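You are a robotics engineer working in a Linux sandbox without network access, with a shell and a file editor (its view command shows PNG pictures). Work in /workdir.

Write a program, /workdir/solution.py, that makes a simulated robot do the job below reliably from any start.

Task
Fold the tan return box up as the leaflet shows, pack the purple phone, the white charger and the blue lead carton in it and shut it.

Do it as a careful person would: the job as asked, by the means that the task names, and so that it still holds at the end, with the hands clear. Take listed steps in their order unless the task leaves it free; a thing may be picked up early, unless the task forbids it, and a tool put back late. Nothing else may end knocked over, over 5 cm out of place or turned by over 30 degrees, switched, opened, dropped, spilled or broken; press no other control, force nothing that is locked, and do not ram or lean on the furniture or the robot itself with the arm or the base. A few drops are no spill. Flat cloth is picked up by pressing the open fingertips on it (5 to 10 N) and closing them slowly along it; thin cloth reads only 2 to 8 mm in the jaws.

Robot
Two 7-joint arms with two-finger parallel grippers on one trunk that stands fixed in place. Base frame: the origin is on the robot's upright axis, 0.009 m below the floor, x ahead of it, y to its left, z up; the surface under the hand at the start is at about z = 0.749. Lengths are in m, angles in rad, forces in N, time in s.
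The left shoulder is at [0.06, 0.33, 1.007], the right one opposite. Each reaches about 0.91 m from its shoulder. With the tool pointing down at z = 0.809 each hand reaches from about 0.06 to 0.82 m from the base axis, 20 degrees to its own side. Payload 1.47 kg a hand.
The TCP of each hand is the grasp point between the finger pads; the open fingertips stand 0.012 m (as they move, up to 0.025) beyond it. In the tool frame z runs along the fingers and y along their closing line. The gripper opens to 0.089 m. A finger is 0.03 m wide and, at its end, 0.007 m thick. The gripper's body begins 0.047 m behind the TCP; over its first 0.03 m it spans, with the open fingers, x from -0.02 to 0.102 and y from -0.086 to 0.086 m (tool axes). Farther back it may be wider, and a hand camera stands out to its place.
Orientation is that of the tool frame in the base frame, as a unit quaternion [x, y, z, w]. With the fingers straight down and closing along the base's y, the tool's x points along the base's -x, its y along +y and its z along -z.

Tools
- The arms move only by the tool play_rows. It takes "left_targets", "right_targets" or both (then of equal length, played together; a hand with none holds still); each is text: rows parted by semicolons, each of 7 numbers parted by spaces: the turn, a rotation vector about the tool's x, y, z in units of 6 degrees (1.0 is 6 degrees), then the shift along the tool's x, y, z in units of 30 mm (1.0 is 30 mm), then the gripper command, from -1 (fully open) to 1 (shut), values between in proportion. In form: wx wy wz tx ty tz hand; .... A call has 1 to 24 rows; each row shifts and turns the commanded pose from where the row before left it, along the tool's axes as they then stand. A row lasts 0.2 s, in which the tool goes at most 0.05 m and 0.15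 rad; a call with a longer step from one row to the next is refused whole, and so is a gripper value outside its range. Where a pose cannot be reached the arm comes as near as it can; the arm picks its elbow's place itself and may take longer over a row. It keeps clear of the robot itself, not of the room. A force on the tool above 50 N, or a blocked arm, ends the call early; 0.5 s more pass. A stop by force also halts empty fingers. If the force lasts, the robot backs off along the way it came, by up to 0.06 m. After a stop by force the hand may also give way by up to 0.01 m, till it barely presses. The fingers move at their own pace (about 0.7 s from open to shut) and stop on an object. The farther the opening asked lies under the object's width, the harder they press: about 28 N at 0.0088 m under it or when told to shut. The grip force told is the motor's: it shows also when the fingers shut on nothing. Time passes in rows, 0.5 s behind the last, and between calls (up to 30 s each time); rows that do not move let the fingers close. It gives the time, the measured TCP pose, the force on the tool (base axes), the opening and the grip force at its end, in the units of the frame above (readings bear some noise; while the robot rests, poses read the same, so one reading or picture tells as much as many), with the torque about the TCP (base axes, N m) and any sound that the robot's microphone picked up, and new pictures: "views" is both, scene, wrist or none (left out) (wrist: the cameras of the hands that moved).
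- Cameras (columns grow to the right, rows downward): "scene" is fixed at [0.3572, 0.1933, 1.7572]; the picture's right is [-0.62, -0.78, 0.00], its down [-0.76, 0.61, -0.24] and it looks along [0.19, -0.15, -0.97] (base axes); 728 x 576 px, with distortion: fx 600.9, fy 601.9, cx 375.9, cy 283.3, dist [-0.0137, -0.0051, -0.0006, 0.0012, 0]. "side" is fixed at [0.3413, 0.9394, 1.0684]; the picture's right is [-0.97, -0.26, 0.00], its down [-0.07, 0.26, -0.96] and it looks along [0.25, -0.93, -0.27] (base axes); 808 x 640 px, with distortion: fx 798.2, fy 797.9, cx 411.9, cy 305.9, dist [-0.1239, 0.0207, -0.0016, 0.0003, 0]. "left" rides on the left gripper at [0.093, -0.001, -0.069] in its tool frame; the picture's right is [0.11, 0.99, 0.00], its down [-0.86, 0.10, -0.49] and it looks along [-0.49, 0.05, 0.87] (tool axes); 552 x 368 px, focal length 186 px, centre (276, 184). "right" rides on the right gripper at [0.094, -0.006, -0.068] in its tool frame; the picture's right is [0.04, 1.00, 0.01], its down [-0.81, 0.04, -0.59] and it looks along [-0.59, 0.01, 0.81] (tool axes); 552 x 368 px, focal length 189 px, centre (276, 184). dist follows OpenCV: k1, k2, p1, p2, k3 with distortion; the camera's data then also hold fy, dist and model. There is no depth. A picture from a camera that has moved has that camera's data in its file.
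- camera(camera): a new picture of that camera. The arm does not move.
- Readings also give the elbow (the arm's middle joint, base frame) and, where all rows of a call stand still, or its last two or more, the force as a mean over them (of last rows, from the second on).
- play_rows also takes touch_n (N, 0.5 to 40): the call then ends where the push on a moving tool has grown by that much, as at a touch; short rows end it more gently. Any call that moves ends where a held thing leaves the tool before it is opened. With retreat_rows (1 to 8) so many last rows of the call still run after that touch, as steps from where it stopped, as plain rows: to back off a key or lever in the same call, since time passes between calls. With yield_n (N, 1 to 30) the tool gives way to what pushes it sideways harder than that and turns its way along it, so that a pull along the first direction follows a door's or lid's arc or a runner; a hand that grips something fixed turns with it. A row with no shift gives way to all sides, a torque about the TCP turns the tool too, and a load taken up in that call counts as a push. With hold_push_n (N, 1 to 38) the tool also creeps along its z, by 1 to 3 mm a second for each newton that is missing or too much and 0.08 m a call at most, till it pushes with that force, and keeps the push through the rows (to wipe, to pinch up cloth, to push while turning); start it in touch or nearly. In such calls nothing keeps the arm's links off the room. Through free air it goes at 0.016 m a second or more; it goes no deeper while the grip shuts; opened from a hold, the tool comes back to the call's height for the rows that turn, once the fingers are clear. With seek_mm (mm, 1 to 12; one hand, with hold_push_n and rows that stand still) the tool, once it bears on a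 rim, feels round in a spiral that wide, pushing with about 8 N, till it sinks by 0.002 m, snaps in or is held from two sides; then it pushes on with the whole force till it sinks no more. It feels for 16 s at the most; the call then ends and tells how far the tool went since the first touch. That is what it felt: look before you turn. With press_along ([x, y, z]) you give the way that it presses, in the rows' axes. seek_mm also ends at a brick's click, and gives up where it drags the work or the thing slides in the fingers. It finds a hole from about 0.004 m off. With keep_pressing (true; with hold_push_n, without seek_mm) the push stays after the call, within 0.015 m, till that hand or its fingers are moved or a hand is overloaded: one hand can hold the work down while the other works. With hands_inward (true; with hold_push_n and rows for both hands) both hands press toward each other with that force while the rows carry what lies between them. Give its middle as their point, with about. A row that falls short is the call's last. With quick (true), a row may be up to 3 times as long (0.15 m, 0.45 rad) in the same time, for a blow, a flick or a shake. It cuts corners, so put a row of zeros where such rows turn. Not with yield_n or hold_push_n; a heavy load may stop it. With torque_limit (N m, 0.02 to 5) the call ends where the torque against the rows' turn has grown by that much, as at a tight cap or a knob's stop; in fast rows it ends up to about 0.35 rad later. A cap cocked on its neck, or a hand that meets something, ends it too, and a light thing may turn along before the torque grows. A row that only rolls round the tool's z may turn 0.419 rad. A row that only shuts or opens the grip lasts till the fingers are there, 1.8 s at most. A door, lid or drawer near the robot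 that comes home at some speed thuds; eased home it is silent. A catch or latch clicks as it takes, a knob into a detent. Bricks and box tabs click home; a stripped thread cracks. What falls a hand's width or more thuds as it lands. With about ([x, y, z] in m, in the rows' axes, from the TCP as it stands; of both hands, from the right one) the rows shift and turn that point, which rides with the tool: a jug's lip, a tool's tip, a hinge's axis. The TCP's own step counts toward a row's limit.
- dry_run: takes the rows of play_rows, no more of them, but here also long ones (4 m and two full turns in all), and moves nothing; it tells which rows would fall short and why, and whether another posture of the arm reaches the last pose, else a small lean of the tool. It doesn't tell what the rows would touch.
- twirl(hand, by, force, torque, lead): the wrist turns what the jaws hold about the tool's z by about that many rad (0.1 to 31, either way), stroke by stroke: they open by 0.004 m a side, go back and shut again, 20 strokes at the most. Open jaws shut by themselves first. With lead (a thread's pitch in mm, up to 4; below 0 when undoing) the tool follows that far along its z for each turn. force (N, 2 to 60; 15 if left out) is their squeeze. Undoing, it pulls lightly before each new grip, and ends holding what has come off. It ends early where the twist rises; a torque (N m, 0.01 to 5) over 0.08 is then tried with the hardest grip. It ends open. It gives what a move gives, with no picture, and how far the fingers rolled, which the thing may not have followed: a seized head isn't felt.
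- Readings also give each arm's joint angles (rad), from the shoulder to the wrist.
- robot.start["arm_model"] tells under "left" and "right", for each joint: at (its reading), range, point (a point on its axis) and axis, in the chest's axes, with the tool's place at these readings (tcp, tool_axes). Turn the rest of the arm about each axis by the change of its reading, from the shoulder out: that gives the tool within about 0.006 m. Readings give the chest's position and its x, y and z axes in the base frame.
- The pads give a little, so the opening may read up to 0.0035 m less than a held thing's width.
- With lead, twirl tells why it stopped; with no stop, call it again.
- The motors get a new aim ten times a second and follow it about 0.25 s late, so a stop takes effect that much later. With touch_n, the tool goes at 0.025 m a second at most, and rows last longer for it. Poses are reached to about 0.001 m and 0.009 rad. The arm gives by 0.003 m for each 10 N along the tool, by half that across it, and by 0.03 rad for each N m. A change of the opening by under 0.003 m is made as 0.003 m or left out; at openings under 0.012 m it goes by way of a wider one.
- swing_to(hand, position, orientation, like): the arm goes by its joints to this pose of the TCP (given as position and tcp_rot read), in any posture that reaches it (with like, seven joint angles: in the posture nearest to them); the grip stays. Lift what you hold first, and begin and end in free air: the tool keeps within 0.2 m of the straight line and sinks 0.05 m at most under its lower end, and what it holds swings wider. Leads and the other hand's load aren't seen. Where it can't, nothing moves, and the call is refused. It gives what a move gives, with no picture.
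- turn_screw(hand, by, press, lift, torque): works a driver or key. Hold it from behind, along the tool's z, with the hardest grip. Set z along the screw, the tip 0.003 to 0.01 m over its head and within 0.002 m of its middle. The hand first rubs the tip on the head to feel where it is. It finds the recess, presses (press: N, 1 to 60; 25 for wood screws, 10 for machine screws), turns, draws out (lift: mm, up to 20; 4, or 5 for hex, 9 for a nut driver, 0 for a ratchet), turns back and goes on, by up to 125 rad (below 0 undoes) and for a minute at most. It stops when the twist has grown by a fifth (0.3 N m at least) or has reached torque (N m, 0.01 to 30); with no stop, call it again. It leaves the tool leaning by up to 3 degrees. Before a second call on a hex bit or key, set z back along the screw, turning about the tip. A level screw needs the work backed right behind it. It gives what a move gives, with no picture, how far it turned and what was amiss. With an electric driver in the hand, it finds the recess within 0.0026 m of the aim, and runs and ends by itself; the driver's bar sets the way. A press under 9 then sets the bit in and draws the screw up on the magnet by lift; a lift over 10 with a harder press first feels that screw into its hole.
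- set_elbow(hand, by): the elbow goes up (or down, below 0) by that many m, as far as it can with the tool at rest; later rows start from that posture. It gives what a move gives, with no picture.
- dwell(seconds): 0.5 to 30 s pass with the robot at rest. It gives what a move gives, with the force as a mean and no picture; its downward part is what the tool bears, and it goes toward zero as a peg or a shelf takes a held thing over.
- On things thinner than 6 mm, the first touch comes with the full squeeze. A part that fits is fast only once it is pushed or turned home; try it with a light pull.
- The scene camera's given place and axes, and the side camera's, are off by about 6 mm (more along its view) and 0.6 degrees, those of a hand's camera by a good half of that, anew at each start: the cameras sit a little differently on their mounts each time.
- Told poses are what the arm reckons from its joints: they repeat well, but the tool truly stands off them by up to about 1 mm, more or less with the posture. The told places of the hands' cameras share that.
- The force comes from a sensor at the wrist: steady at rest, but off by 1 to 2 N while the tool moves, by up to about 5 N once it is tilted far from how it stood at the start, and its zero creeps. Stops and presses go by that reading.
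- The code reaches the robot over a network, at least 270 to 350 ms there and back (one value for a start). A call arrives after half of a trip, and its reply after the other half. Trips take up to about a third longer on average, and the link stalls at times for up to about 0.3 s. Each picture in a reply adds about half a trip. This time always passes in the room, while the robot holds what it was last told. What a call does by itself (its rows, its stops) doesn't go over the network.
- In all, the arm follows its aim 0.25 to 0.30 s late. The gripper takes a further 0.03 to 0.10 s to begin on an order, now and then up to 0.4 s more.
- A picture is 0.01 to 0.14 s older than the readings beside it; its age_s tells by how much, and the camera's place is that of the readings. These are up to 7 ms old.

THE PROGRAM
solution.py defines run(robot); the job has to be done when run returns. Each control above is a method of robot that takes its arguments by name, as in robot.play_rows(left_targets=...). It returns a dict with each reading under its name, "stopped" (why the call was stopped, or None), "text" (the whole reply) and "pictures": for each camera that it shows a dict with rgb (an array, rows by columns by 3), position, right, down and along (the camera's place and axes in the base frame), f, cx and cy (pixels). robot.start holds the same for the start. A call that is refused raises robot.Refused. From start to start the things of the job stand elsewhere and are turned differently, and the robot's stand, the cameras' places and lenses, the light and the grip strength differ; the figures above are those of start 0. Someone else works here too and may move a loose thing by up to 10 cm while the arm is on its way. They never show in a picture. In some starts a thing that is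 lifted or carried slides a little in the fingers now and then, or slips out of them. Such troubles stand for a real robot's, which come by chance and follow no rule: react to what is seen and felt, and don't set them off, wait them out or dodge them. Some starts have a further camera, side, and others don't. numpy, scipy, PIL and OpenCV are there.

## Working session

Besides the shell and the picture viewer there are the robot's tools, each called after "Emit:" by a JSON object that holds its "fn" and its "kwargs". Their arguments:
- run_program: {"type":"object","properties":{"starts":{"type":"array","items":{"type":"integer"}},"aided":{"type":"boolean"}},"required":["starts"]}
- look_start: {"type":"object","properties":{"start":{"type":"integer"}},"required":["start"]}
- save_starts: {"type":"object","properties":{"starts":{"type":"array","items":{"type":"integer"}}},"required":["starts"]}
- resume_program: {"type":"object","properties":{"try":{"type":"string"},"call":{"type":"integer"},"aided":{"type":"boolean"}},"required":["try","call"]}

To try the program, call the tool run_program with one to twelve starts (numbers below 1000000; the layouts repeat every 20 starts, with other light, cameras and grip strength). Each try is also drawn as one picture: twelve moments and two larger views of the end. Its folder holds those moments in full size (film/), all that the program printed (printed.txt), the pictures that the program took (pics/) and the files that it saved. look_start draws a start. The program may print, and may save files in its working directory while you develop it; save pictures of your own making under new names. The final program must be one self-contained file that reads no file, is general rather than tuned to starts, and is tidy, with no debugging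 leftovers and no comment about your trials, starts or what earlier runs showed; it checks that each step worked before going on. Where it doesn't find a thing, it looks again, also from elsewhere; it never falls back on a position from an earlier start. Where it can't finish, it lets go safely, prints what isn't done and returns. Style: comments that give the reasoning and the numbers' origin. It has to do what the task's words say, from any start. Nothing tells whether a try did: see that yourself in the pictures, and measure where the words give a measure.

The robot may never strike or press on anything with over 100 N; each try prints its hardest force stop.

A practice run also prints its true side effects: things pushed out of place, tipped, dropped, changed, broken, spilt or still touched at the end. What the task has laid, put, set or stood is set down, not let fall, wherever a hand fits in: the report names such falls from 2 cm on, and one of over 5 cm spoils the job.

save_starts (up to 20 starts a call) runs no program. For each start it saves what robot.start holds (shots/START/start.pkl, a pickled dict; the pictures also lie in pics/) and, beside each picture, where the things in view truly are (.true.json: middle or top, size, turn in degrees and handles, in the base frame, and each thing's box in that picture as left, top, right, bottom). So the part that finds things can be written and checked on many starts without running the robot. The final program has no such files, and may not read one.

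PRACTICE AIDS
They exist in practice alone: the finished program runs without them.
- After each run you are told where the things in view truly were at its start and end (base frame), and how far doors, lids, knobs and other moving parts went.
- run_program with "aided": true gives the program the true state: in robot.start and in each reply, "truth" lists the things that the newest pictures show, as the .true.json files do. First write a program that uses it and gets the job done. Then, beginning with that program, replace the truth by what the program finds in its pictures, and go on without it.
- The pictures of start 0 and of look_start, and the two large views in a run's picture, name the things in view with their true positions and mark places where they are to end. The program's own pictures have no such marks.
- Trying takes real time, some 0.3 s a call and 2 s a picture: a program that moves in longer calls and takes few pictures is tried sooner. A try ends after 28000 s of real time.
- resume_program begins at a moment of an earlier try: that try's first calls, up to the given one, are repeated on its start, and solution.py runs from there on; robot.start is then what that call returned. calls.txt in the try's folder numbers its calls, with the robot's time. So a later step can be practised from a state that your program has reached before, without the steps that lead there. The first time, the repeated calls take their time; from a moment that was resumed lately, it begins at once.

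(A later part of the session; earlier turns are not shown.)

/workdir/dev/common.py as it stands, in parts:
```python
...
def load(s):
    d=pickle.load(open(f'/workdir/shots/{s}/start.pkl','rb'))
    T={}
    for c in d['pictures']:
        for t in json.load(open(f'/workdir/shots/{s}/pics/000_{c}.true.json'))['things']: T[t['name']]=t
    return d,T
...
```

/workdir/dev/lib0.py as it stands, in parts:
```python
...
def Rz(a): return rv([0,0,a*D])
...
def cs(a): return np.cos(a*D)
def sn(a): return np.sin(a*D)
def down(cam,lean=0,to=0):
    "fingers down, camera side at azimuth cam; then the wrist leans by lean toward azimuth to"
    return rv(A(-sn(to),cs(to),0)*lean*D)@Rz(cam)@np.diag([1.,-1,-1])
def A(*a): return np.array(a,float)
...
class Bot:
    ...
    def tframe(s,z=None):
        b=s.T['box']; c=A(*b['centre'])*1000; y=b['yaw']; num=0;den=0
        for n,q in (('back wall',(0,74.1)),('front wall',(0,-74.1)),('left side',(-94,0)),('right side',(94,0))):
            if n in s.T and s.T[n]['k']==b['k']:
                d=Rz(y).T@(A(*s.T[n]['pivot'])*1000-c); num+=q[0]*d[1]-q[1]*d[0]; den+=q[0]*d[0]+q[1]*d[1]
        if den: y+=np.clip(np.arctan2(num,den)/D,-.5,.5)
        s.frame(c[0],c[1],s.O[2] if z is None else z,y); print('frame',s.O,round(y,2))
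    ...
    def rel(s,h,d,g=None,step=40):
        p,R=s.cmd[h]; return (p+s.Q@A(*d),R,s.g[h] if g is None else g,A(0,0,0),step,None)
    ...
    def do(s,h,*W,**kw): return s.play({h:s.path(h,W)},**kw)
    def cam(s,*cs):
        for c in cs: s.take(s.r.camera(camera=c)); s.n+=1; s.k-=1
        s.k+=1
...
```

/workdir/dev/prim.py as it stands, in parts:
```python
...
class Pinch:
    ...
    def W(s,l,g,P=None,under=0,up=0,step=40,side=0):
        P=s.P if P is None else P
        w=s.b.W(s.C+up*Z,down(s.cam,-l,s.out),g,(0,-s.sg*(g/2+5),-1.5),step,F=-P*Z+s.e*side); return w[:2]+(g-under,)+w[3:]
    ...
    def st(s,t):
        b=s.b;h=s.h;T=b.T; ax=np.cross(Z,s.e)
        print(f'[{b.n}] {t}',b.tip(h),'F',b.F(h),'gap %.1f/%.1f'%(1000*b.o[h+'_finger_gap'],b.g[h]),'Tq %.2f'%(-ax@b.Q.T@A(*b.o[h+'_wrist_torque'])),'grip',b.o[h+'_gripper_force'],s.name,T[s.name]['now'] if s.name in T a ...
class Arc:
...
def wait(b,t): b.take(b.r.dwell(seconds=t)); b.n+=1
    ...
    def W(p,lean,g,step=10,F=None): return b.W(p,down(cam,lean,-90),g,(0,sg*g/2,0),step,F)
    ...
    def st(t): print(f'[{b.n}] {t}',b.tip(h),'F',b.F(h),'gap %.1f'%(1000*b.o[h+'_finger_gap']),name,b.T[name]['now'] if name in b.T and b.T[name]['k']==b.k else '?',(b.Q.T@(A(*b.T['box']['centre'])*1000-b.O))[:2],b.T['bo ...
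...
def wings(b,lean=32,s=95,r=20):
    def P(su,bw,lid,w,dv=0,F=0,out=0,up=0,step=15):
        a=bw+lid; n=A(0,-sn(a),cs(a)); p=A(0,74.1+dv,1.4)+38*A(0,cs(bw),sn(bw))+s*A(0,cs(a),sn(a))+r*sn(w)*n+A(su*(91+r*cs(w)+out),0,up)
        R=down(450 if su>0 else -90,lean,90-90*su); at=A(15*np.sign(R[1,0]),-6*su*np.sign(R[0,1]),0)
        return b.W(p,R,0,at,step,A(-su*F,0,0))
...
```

```bash
cd /workdir && ./p | head -24 | cut -c1-210; tail -36 runs/046_start0/calls.txt | paste - - - - - -; python3 -c "
import pickle
L=pickle.load(open('runs/046_start0/log.pkl','rb'))
for l in L[6:16]: print(l[0]['time_s'],l[0]['left_joint angles'],l[0]['left_elbow'],l[0]['right_joint angles'],l[0]['right_elbow'])
"; ./v - 'pics.*(scene)' 3 0.7
```

```text
runs/046_start0/
frame [550. 157. 749.] 0.86
frame [550. 157. 749.] 0.86
[5] grip t=497.9 l:[ -0.1 246.2  45.4] F[1.5 1.6 0.5] g2.6 r:[  1.4 -10.1  12.7] F[-3.8 -3.2 19. ] g0.0 BW=13 FW=89 IW=94 LBE=84 LLW=55 LS=92 LID=-2 LF=78 RBE=88 RS=88 WT=85 | box [0. 0. 2.] 1.0 0 
[6] 90 t=501.3 l:[  1.1  50.7 184.6] F[-3.2  3.  -7.5] g3.3 r:[ 2.4 -9.2 12.8] F[-2.1 -1.1 18.6] g0.0 BW=91 FW=89 IW=94 LBE=90 LS=91 LID=9 LF=-9 RBE=90 RLW=59 RS=88 WT=85 | box [ 1. -0.  2.] 0.0 0 
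   off left [ 1.1 -0.7  2.7]
[9] rebent t=510.3 l:[  1.3 218.2 102. ] F[1.5 0.2 0.7] g3.3 r:[ 2.1 -8.7 12.5] F[-1.6 -0.7 18.3] g0.0 BW=32 FW=89 IW=94 LBE=90 LLW=55 LS=91 LID=1 LF=99 RBE=89 RS=88 WT=85 | box [1. 1. 2.] 1.0 0 
[11] back t=515.0 l:[  0.9 191.6 140.1] F[2.1 3.8 3.2] g3.3 r:[ 2.1 -8.8 12.4] F[-2.8 -1.2 18.3] g0.0 BW=47 FW=89 IW=94 LBE=90 LLW=55 LS=91 LID=1 LF=55 RBE=89 RS=88 WT=85 | box [1. 1. 2.] 1.0 0 
   off left [ 0.4 -0.5  2.6]
   off left [-1.   0.4 -4.7]
[13] free t=518.5 l:[ -0.7 190.3 176.4] F[-0.1  0.6  0. ] g30.0 r:[ 2.1 -8.8 12.4] F[-2.8 -1.1 18.4] g0.0 BW=43 FW=89 IW=94 LBE=90 LLW=55 LS=91 LID=1 LF=46 RBE=89 RS=88 WT=85 | box [1. 1. 2.] 1.0 0 
frame [551. 158. 749.] 0.7
   note: ['left hand out of reach, approached as far as the arm can: row 3 (row 3: the arm is stretched; short by 0.018 m and 0.07 rad)', 'right hand out of reach, approached as far as the arm can: row 3 (row 3
   off left [-17.7  61.   35.1]
   off right [  0.1 -71.3  -1.5]
   note: ['left hand out of reach, approached as far as the arm can: row 1 (row 1: the arm is stretched; short by 0.013 m and 0.035 rad)', 'right hand out of reach, approached as far as the arm can: row 1 (row 
   stopped: stopped in row 1 (left hand): the arm was blocked (arm near the other arm); the commanded pose is now the measured one
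[19] squeezed t=531.2 l:[127.  197.  190.4] F[ 0.6  0.4 -0.3] g0.0 r:[-144.2   64.3  154.2] F[-0.7 -0.3 -0.5] g0.0 BW=43 FW=89 IW=94 LBE=90 LLW=55 LS=91 LID=1 LF=46 RBE=89 RLW=59 WT=85 | box [0. 0. 2.] 1.0 0 
   note: ['left hand out of reach, approached as far as the arm can: row 1 (row 1: the arm would meet the other arm; short by 0.008 m and 0.017 rad)', 'right hand out of reach, approached as far as the arm can:
   stopped: stopped in row 1 (left hand): the arm was blocked (arm near the other arm); the commanded pose is now the measured one
[22] up t=533.1 l:[126.8 196.9 190.2] F[ 0.4  0.3 -0.3] g0.0 r:[-144.3   64.2  154. ] F[-0.7 -0.6 -0.3] g0.0 BW=43 FW=89 IW=94 LBE=90 LLW=55 LS=91 LID=1 LF=46 RBE=89 RLW=59 WT=85 | box [0. 0. 2.] 1.0 0 
   note: ['left hand out of reach, approached as far as the arm can: row 3 (row 3: the arm is stretched; short by 0.015 m and 0.017 rad)']
   off left [ 22.3 202.6  86.6]
   off right [-30.6  67.2  42.1]
218 487.5 s play_rows	219 489.1 s play_rows	220 489.4 s camera	221 492.5 s play_rows	222 492.8 s camera	223 496.6 s play_rows
224 497.9 s play_rows	225 501.3 s play_rows	226 504.2 s dwell	227 507.5 s play_rows	228 510.3 s dwell	229 512.2 s play_rows
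230 515.0 s dwell	231 517.5 s play_rows	232 518.5 s play_rows	233 522.1 s play_rows	234 524.4 s play_rows	235 527.9 s play_rows
236 528.2 s camera	237 530.2 s play_rows	238 531.2 s play_rows	239 531.5 s camera	240 532.0 s camera	241 533.1 s play_rows
242 534.7 s play_rows	243 535.0 s camera	244 535.5 s camera	245 537.8 s play_rows	246 539.1 s play_rows	247 540.6 s play_rows
248 541.8 s play_rows	249 543.5 s play_rows	250 545.0 s play_rows	251 545.3 s camera	252 545.8 s camera	253 548.8 s dwell
517.5 [-0.136, 0.129, 0.202, 2.049, -0.278, 0.998, 0.232] [0.1491, 0.332, 1.291] [0.525, 0.801, 0.22, 1.525, 0.251, 0.613, 0.452] [0.2669, -0.1969, 1.1741]
518.5 [-0.133, 0.091, 0.202, 1.991, -0.258, 1.1, 0.213] [0.1391, 0.3299, 1.2941] [0.525, 0.801, 0.22, 1.525, 0.251, 0.613, 0.452] [0.2669, -0.1969, 1.1741]
522.1 [-0.131, 0.494, 0.002, 1.3, -0.002, 1.349, 1.457] [0.2442, 0.354, 1.24] [0.525, 0.801, 0.22, 1.525, 0.251, 0.613, 0.452] [0.2669, -0.1969, 1.1741]
524.4 [-0.131, 0.496, 0.002, 1.297, -0.002, 1.351, 1.456] [0.2442, 0.354, 1.24] [0.527, 0.646, 0.208, 1.482, 0.236, 0.806, 0.517] [0.2421, -0.2108, 1.2101]
527.9 [-0.131, 0.494, 0.002, 1.299, -0.002, 1.351, 1.456] [0.2442, 0.354, 1.24] [1.075, 0.449, -0.147, 1.571, 0.072, 1.126, 2.466] [0.149, -0.181, 1.248]
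530.2 [-0.047, 1.066, 0.044, 0.38, -0.047, 1.953, 1.555] [0.3421, 0.3409, 1.1031] [1.243, 0.55, -0.201, 1.464, -0.15, 1.012, 2.704] [0.1329, -0.147, 1.23]
531.2 [-0.047, 1.079, 0.045, 0.36, -0.047, 1.962, 1.553] [0.343, 0.3411, 1.099] [1.243, 0.55, -0.201, 1.464, -0.15, 1.012, 2.702] [0.1329, -0.147, 1.23]
533.1 [-0.047, 1.079, 0.045, 0.36, -0.047, 1.962, 1.553] [0.343, 0.3411, 1.099] [1.243, 0.55, -0.201, 1.464, -0.15, 1.012, 2.702] [0.1329, -0.147, 1.23]
534.7 [-0.005, 1.042, 0.026, 0.461, -0.016, 1.936, 1.593] [0.3389, 0.3299, 1.109] [1.286, 0.475, -0.274, 1.676, -0.291, 0.826, 2.791] [0.1237, -0.1621, 1.244]
539.1 [0.058, 1.126, 0.019, 0.374, 0.01, 1.986, 1.658] [0.3469, 0.312, 1.086] [1.314, 0.431, -0.34, 1.852, -0.414, 0.672, 2.885] [0.1189, -0.173, 1.2532]
5 (806, 1530, 3)
```

View /workdir/dev/a.png

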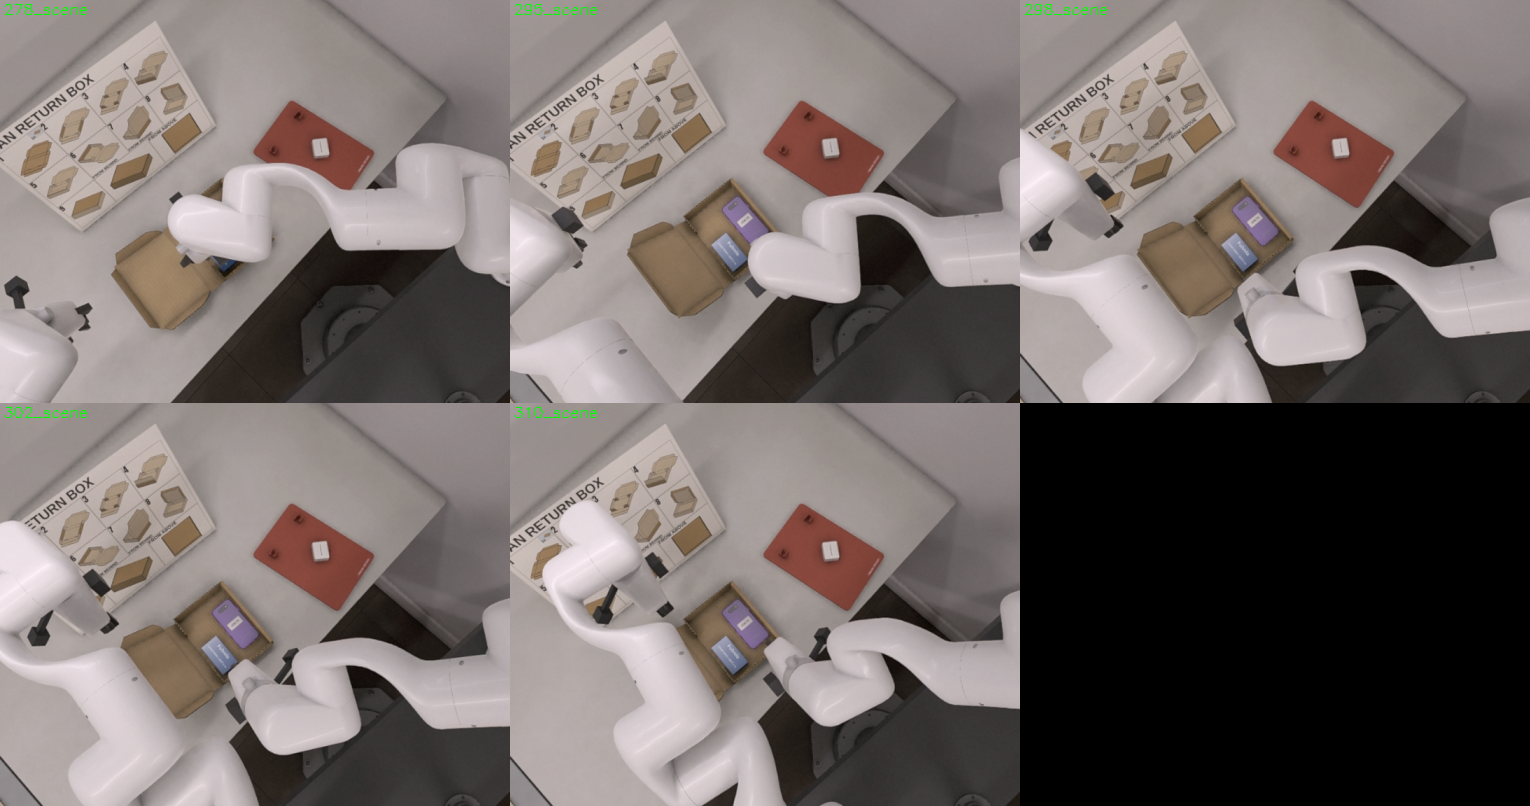

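```bash
cd /workdir
cat > dev/e2.py <<'E'
def run(robot):
    b=Bot(robot); b.cam('scene'); b.tframe(749); W=b.W; h='right'
    b.do(h,b.rel(h,(0,0,70))); b.do(h,W((0,-300,150),down(0)))
    p,R=b.cmd['left']; p=b.Q.T@(p-b.O); R=b.Q.T@R; O=b.O; o=[]
    for k in np.linspace(0,1,14):
        Q=b.Q@Rz(74*k); o.append((O+k*A(-40,-60,0)+Q@p,Q@R,0,0*Z,40,None))
    b.do('left',*o); b.cam('scene'); b.tframe(); b.st(); b.do('left',b.rel('left',(0,0,0),30)); b.do('left',b.rel('left',(0,0,60)),W((200,150,220),down(270)))
    b.do(h,W((-200,100,200),down(-90))); b.cam('scene'); b.tframe(); wings(b)
E
sed -i 's/R=down(450 if su>0 else -90,lean,90-90\*su)/R=down(270 if su>0 else -90,lean,90-90*su)/' dev/prim.py
cat dev/lib0.py dev/prim.py dev/e2.py > solution.py
```

```text
(no output)
```

Emit:
{"fn": "resume_program", "kwargs": {"try": "046_start0", "call": 230, "aided": true}}

```text
start 0: the program ran to its end; ended at 555 s after 23 calls; force stops 0; side effects: none; picture: runs/047_start0/film.png
truly, at the start (base frame, m): tan return box middle [0.558, 0.165, 0.751], turned 2.0 degrees; purple phone middle [0.631, -0.121, 0.784], turned 4.0 degrees; tan return box inside top [0.558, 0.166, 0.752], turned 2.0 degrees; white charger middle [0.559, -0.155, 0.766], turned 148.0 degrees; blue lead carton middle [0.484, -0.155, 0.765], turned 112.0 degrees; tan return box back wall middle [0.555, 0.258, 0.751], turned to -0.0 degrees (shut 90.0, open 0.0); tan return box right back ear middle [0.668, 0.26, 0.751], turned to 0.0 degrees (shut 90.0, open 0.0); tan return box lid middle [0.553, 0.346, 0.751], turned to 0.0 degrees (shut 90.0, open 0.0); tan return box right lid wing middle [0.656, 0.351, 0.751], turned to 0.0 degrees (shut 90.0, open 0.0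); tan return box right side middle [0.671, 0.168, 0.751], turned to 0.0 degrees (shut 90.0, open 0.0); tan return box left back ear middle [0.443, 0.254, 0.751], turned to 0.0 degrees (shut 90.0, open 0.0); red job board middle [0.564, -0.139, 0.762], turned -74.0 degrees; tan return box left lid wing middle [0.449, 0.345, 0.751], turned to 0.0 degrees (shut 90.0, open 0.0); tan return box lid flap middle [0.55, 0.429, 0.751], turned to 0.0 degrees (shut 90.0, open 0.0); tan return box left side middle [0.445, 0.161, 0.751], turned to 0.0 degrees (shut 90.0, open 0.0); tan return box front wall middle [0.561, 0.071, 0.751], turned to -0.0 degrees (shut 90.0, open 0.0)
truly, at the end (base frame, m): tan return box middle [0.513, 0.097, 0.751], turned 75.0 degrees; purple phone middle [0.546, 0.083, 0.756], turned 165.0 degrees; tan return box inside top [0.511, 0.097, 0.752], turned 75.0 degrees; white charger middle [0.559, -0.155, 0.766], turned 148.0 degrees; blue lead carton middle [0.464, 0.072, 0.762], turned -105.0 degrees; tan return box left side middle [0.489, 0.006, 0.77], turned to 91.1 degrees (shut 90.0, open 0.0); tan return box right side middle [0.537, 0.188, 0.77], turned to 88.5 degrees (shut 90.0, open 0.0); red job board middle [0.564, -0.139, 0.762], turned -74.0 degrees; tan return box wall top middle [0.582, 0.078, 0.789], turned to 85.2 degrees (shut 90.0, open 0.0); tan return box inner wall middle [0.578, 0.079, 0.771], turned to 93.7 degrees (shut 90.0, open 0.0); tan return box front wall middle [0.585, 0.077, 0.77], turned to 89.2 degrees (shut 90.0, open 0.0); tan return box left back ear middle [0.426, 0.045, 0.769], turned to 90.1 degrees (shut 90.0, open 0.0); tan return box right back ear middle [0.463, 0.185, 0.77], turned to 88.5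 degrees (shut 90.0, open 0.0); tan return box right lid wing middle [0.397, 0.228, 0.834], turned to 58.7 degrees (shut 90.0, open 0.0); tan return box left lid wing middle [0.347, 0.04, 0.834], turned to 55.3 degrees (shut 90.0, open 0.0); tan return box back wall middle [0.428, 0.119, 0.764], turned to 42.8 degrees (shut 90.0, open 0.0)
truly, parts that move: tan return box back wall turns from 90 (shut) to 0 (open) degrees: -0 at the start, -0 to 90.7 on the way, 42.8 at the end; tan return box right back ear turns from 90 (shut) to 0 (open) degrees: 0 at the start, 0 to 90.1 on the way, 88.5 at the end; tan return box lid turns from 90 (shut) to 0 (open) degrees: 0 at the start, -2 to 8.7 on the way, 0.5 at the end; tan return box right lid wing turns from 90 (shut) to 0 (open) degrees: 0 at the start, 0 to 58.7 on the way, 58.7 at the end; tan return box right side turns from 90 (shut) to 0 (open) degrees: 0 at the start, 0 to 88.5 on the way, 88.5 at the end; tan return box left back ear turns from 90 (shut) to 0 (open) degrees: 0 at the start, 0 to 90.1 on the way, 90.1 at the end; tan return box left lid wing turns from 90 (shut) to 0 (open) degrees: 0 at the start, 0 to 55.4 on the way, 55.3 at the end; tan return box lid flap turns from 90 (shut) to 0 (open) degrees: 0 at the start, -8.8 to 99 on the way, 46.3 at the end
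frame [551. 158. 749.] 0.67
   off right [ -3.  -3. -16.]
frame [513.  97. 749.] 75.16
[5]  t=523.7 l:[ -0.4 192.  139.1] F[ 1.  -0.8 -0.7] g2.6 r:[-219.1 -102.4  149.8] F[-0.5  0.4  0. ] g0.0 BW=46 LBE=90 LLW=55 LS=91 LID=1 LF=55 RBE=88 RLW=59 RS=88 WT=85 | box [0. 0. 2.] 75.0 0 
   off left [ 0.1 -2.1 -1.4]
frame [513.  97. 749.] 75.16
[11] squeezed t=538.3 l:[ 88.3 133.5 110. ] F[ 0.5  0.  -0.6] g0.0 r:[-88.5 133.1 112.1] F[-0.1  0.8  0.4] g0.0 BW=43 LBE=90 LLW=55 LS=91 LF=46 RBE=88 RFE=90 RLW=59 RS=88 WT=85 | box [0. 0. 2.] 75.0 0 
[14] up t=542.2 l:[ 88.   18.7 125.8] F[ 0.9  0.2 -0.6] g0.0 r:[-88.4  16.8 129. ] F[0.1 0.8 0.4] g0.0 BW=43 FW=89 IW=94 LBE=90 LLW=55 LS=91 RBE=88 RLW=59 RS=88 WT=85 | box [0. 0. 2.] 75.0 0 
[15] 40 t=544.2 l:[ 86.5 -34.3  96.2] F[ 0.8  0.2 -0.1] g0.0 r:[-87.9 -33.9  97.7] F[-0.1  0.8  0.2] g0.0 BW=43 FW=89 IW=94 LBE=90 LLW=55 LS=91 RBE=88 RLW=59 RS=88 WT=85 | box [0. 0. 2.] 75.0 0 
[18] 52 t=546.7 l:[ 85.7 -49.5  79.8] F[ 0.7 -0.1 -0.2] g0.0 r:[-87.1 -47.6  80.9] F[0.  0.7 0.4] g0.0 BW=43 FW=89 IW=94 LBE=90 LLW=55 LS=91 RBE=88 RLW=59 RS=88 WT=85 | box [0. 0. 2.] 75.0 0 
[19] 64 t=548.1 l:[ 85.6 -59.8  60.7] F[ 0.8  0.  -0.3] g0.0 r:[-86.5 -57.9  61.8] F[-0.   0.8  0.3] g0.0 BW=43 FW=89 IW=94 LBE=90 LLW=55 LS=91 RBE=88 RLW=59 RS=88 WT=85 | box [0. 0. 2.] 75.0 0 
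[23] free t=554.5 l:[119.3 -60.   60.5] F[ 0.4 -0.1 -0.6] g0.0 r:[-119.3  -59.4   59.9] F[0.2 0.8 0.1] g0.0 BW=43 FW=89 IW=94 LBE=90 LLW=55 LS=91 RBE=88 RLW=59 RS=88 WT=85 | box [0. 0. 2.] 75.0 0
```

```bash
cd /workdir && cat >> dev/prim.py <<'E'
def wings(b,lean=27,s=95,r=21):
    def P(su,bw,lid,w,dv=0,F=0,out=0,up=0,step=15):
        a=bw+lid; n=A(0,-sn(a),cs(a)); p=A(0,74.1+dv,1.4)+38*A(0,cs(bw),sn(bw))+s*A(0,cs(a),sn(a))+r*sn(w)*n+A(su*(91+r*cs(w)+out),0,up)
        R=down(345 if su>0 else -165,lean,90-90*su); at=A(-15,-6*np.sign(R[1,1]),0)
        return b.W(p,R,0,at,step,A(-su*F,0,0))
    def go(*L): b.go([P(1,*a) for a in L],[P(-1,*a) for a in L])
    go((30,0,57,0,0,35,100,40),(30,0,57,0,0,35,0,25)); b.cam('left','right')
    go((30,0,57),(45,0,57),(60,0,57),(70,3,57)); b.st('carried')
    go((70,3,78,0,4,0,0,4),(70,3,100,0,8,0,0,4)); b.st('squeezed'); b.cam('left','right')
    go((80,6,100,-1,8),(90,10,100,-5,8)); b.st('up')
    go((90,25,100,-11,8),(90,40,100,-17,8)); b.st(40); b.cam('left','right')
    go((90,52,100,-21,8,0,0,8)); b.st(52)
    go((90,64,100,-24,8,0,0,8)); b.st(64)
    go((90,64,90,-24,0,0,0,5),(90,64,80,-24,0,20,0,5)); b.cam('left','right'); wait(b,2); b.st('free')
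E
cat > dev/e2.py <<'E'
def run(robot):
    b=Bot(robot); b.cam('scene'); b.tframe(749); wings(b)
E
cat dev/lib0.py dev/prim.py dev/e2.py > solution.py; sed -n '231,240p' runs/047_start0/calls.txt | paste - - - - -
```

```text
231 515.3 s camera	232 516.8 s play_rows	233 520.1 s play_rows	234 523.7 s play_rows	235 524.1 s camera
236 525.7 s play_rows	237 529.6 s play_rows	238 531.7 s play_rows	239 532.0 s camera	240 534.8 s play_rows
```

Emit:
{"fn": "resume_program", "kwargs": {"try": "047_start0", "call": 238, "aided": true}}

```text
start 0: the program ran to its end; ended at 560 s after 18 calls; force stops 0; side effects: none; picture: runs/048_start0/film.png
truly, at the start (base frame, m): tan return box middle [0.558, 0.165, 0.751], turned 2.0 degrees; purple phone middle [0.631, -0.121, 0.784], turned 4.0 degrees; tan return box inside top [0.558, 0.166, 0.752], turned 2.0 degrees; white charger middle [0.559, -0.155, 0.766], turned 148.0 degrees; blue lead carton middle [0.484, -0.155, 0.765], turned 112.0 degrees; tan return box back wall middle [0.555, 0.258, 0.751], turned to -0.0 degrees (shut 90.0, open 0.0); tan return box right back ear middle [0.668, 0.26, 0.751], turned to 0.0 degrees (shut 90.0, open 0.0); tan return box lid middle [0.553, 0.346, 0.751], turned to 0.0 degrees (shut 90.0, open 0.0); tan return box right lid wing middle [0.656, 0.351, 0.751], turned to 0.0 degrees (shut 90.0, open 0.0); tan return box right side middle [0.671, 0.168, 0.751], turned to 0.0 degrees (shut 90.0, open 0.0); tan return box left back ear middle [0.443, 0.254, 0.751], turned to 0.0 degrees (shut 90.0, open 0.0); red job board middle [0.564, -0.139, 0.762], turned -74.0 degrees; tan return box left lid wing middle [0.449, 0.345, 0.751], turned to 0.0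 degrees (shut 90.0, open 0.0); tan return box lid flap middle [0.55, 0.429, 0.751], turned to 0.0 degrees (shut 90.0, open 0.0); tan return box left side middle [0.445, 0.161, 0.751], turned to 0.0 degrees (shut 90.0, open 0.0); tan return box front wall middle [0.561, 0.071, 0.751], turned to -0.0 degrees (shut 90.0, open 0.0)
truly, at the end (base frame, m): tan return box middle [0.549, 0.085, 0.751], turned 75.0 degrees; purple phone middle [0.581, 0.072, 0.756], turned 164.0 degrees; tan return box inside top [0.548, 0.085, 0.752], turned 75.0 degrees; white charger middle [0.559, -0.155, 0.766], turned 148.0 degrees; blue lead carton middle [0.499, 0.061, 0.762], turned -105.0 degrees; tan return box left side middle [0.524, -0.005, 0.77], turned to 91.1 degrees (shut 90.0, open 0.0); tan return box right side middle [0.574, 0.176, 0.77], turned to 88.5 degrees (shut 90.0, open 0.0); tan return box right back ear middle [0.5, 0.174, 0.77], turned to 88.6 degrees (shut 90.0, open 0.0); tan return box left back ear middle [0.462, 0.034, 0.769], turned to 90.1 degrees (shut 90.0, open 0.0); red job board middle [0.564, -0.139, 0.762], turned -74.0 degrees; tan return box wall top middle [0.618, 0.066, 0.789], turned to 85.2 degrees (shut 90.0, open 0.0); tan return box right lid wing middle [0.429, 0.219, 0.829], turned to 58.8 degrees (shut 90.0, open 0.0); tan return box inner wall middle [0.614, 0.067, 0.771], turned to 93.7 degrees (shut 90.0, open 0.0); tan return box left lid wing middle [0.377, 0.032, 0.829], turned to 58.3 degrees (shut 90.0, open 0.0); tan return box front wall middle [0.621, 0.065, 0.77], turned to 89.2 degrees (shut 90.0, open 0.0); tan return box back wall middle [0.464, 0.109, 0.763], turned to 39.3 degrees (shut 90.0, open 0.0)
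truly, parts that move: tan return box back wall turns from 90 (shut) to 0 (open) degrees: -0 at the start, -0 to 75.4 on the way, 39.3 at the end; tan return box right back ear turns from 90 (shut) to 0 (open) degrees: 0 at the start, 0 to 88.6 on the way, 88.6 at the end; tan return box lid turns from 90 (shut) to 0 (open) degrees: 0 at the start, 0 to 7.3 on the way, 7.3 at the end; tan return box right lid wing turns from 90 (shut) to 0 (open) degrees: 0 at the start, 0 to 101.2 on the way, 58.8 at the end; tan return box right side turns from 90 (shut) to 0 (open) degrees: 0 at the start, 0 to 88.5 on the way, 88.5 at the end; tan return box left back ear turns from 90 (shut) to 0 (open) degrees: 0 at the start, 0 to 90.1 on the way, 90.1 at the end; tan return box left lid wing turns from 90 (shut) to 0 (open) degrees: 0 at the start, 0 to 102.3 on the way, 58.3 at the end; tan return box lid flap turns from 90 (shut) to 0 (open) degrees: 0 at the start, 0 to 55.6 on the way, 46.3 at the end
frame [513.  97. 749.] 75.16
[5] carried t=541.1 l:[116.5  99.7 126.1] F[ 1.   0.1 -0.7] g0.0 r:[-118.1   98.3  126. ] F[-0.6  1.2 -0.3] g0.0 BW=69 IW=94 LBE=90 LLW=57 LS=91 LID=3 LF=46 RBE=88 RLW=60 RS=88 WT=85 | box [ 0.3 -1.   2. ] 75.0 0 
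[6] squeezed t=543.1 l:[ 99.5  96.3 126.7] F[6.  1.1 1. ] g0.0 r:[-100.8   95.   127.2] F[-5.   0.   0.2] g0.0 BW=68 IW=94 LBE=90 LLW=100 LS=91 LID=3 LF=46 RBE=88 RLW=101 RS=88 WT=85 | box [-2.4 -2.7  2. ] 75.0 0 
[9] up t=545.9 l:[ 99.4  34.2 122.4] F[ 4.3 -0.4  0.5] g0.0 r:[-99.3  32.6 124.4] F[-3.8  1.8  1.6] g0.0 BW=75 IW=94 LBE=90 LLW=102 LS=91 LID=7 LF=46 RBE=88 RLW=100 RS=88 WT=85 | box [ -1.7 -36.6   2. ] 75.0 0 
[10] 40 t=548.7 l:[ 96.4 -17.3  92.8] F[ 0.8  0.1 -0.6] g0.0 r:[-98.9 -18.3  93. ] F[-0.1  0.6  0. ] g0.0 BW=39 FW=89 IW=94 LBE=90 LLW=58 LS=91 RBE=89 RLW=59 RS=88 WT=85 | box [ -2.4 -37.9   2. ] 75.0 0 
[13] 52 t=551.2 l:[ 95.4 -31.9  74.8] F[ 0.6  0.3 -0.5] g0.0 r:[-98.3 -33.2  75.8] F[-0.1  0.7  0.3] g0.0 BW=39 FW=89 IW=94 LBE=90 LLW=58 LS=91 RBE=89 RLW=59 RS=88 WT=85 | box [ -2.4 -37.9   2. ] 75.0 0 
[14] 64 t=553.6 l:[ 94.6 -41.3  55. ] F[ 0.9 -0.1 -0.1] g0.0 r:[-97.7 -42.8  57.1] F[-0.2  0.7  0.2] g0.0 BW=39 FW=89 IW=94 LBE=90 LLW=58 LS=91 RBE=89 RLW=59 RS=88 WT=85 | box [ -2.4 -37.9   2. ] 75.0 0 
[18] free t=559.9 l:[129.5 -41.8  55.5] F[ 0.6 -0.  -0.6] g0.0 r:[-130.1  -43.7   55.2] F[0.  0.7 0.2] g0.0 BW=39 FW=89 IW=94 LBE=90 LLW=58 LS=91 RBE=89 RLW=59 RS=88 WT=85 | box [ -2.4 -37.9   2. ] 75.0 0
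```

```bash
cd /workdir && ./v - 'pics.*(left|right)' 2 1.5 100 60 452 330; python3 -c "
import cv2; im=cv2.imread('dev/a.png'); h=im.shape[0]//4; import numpy as np; cv2.imwrite('dev/a.png',np.hstack([im[:h],im[h:2*h]]))"
```

```text
8 (1620, 1056, 3)
```

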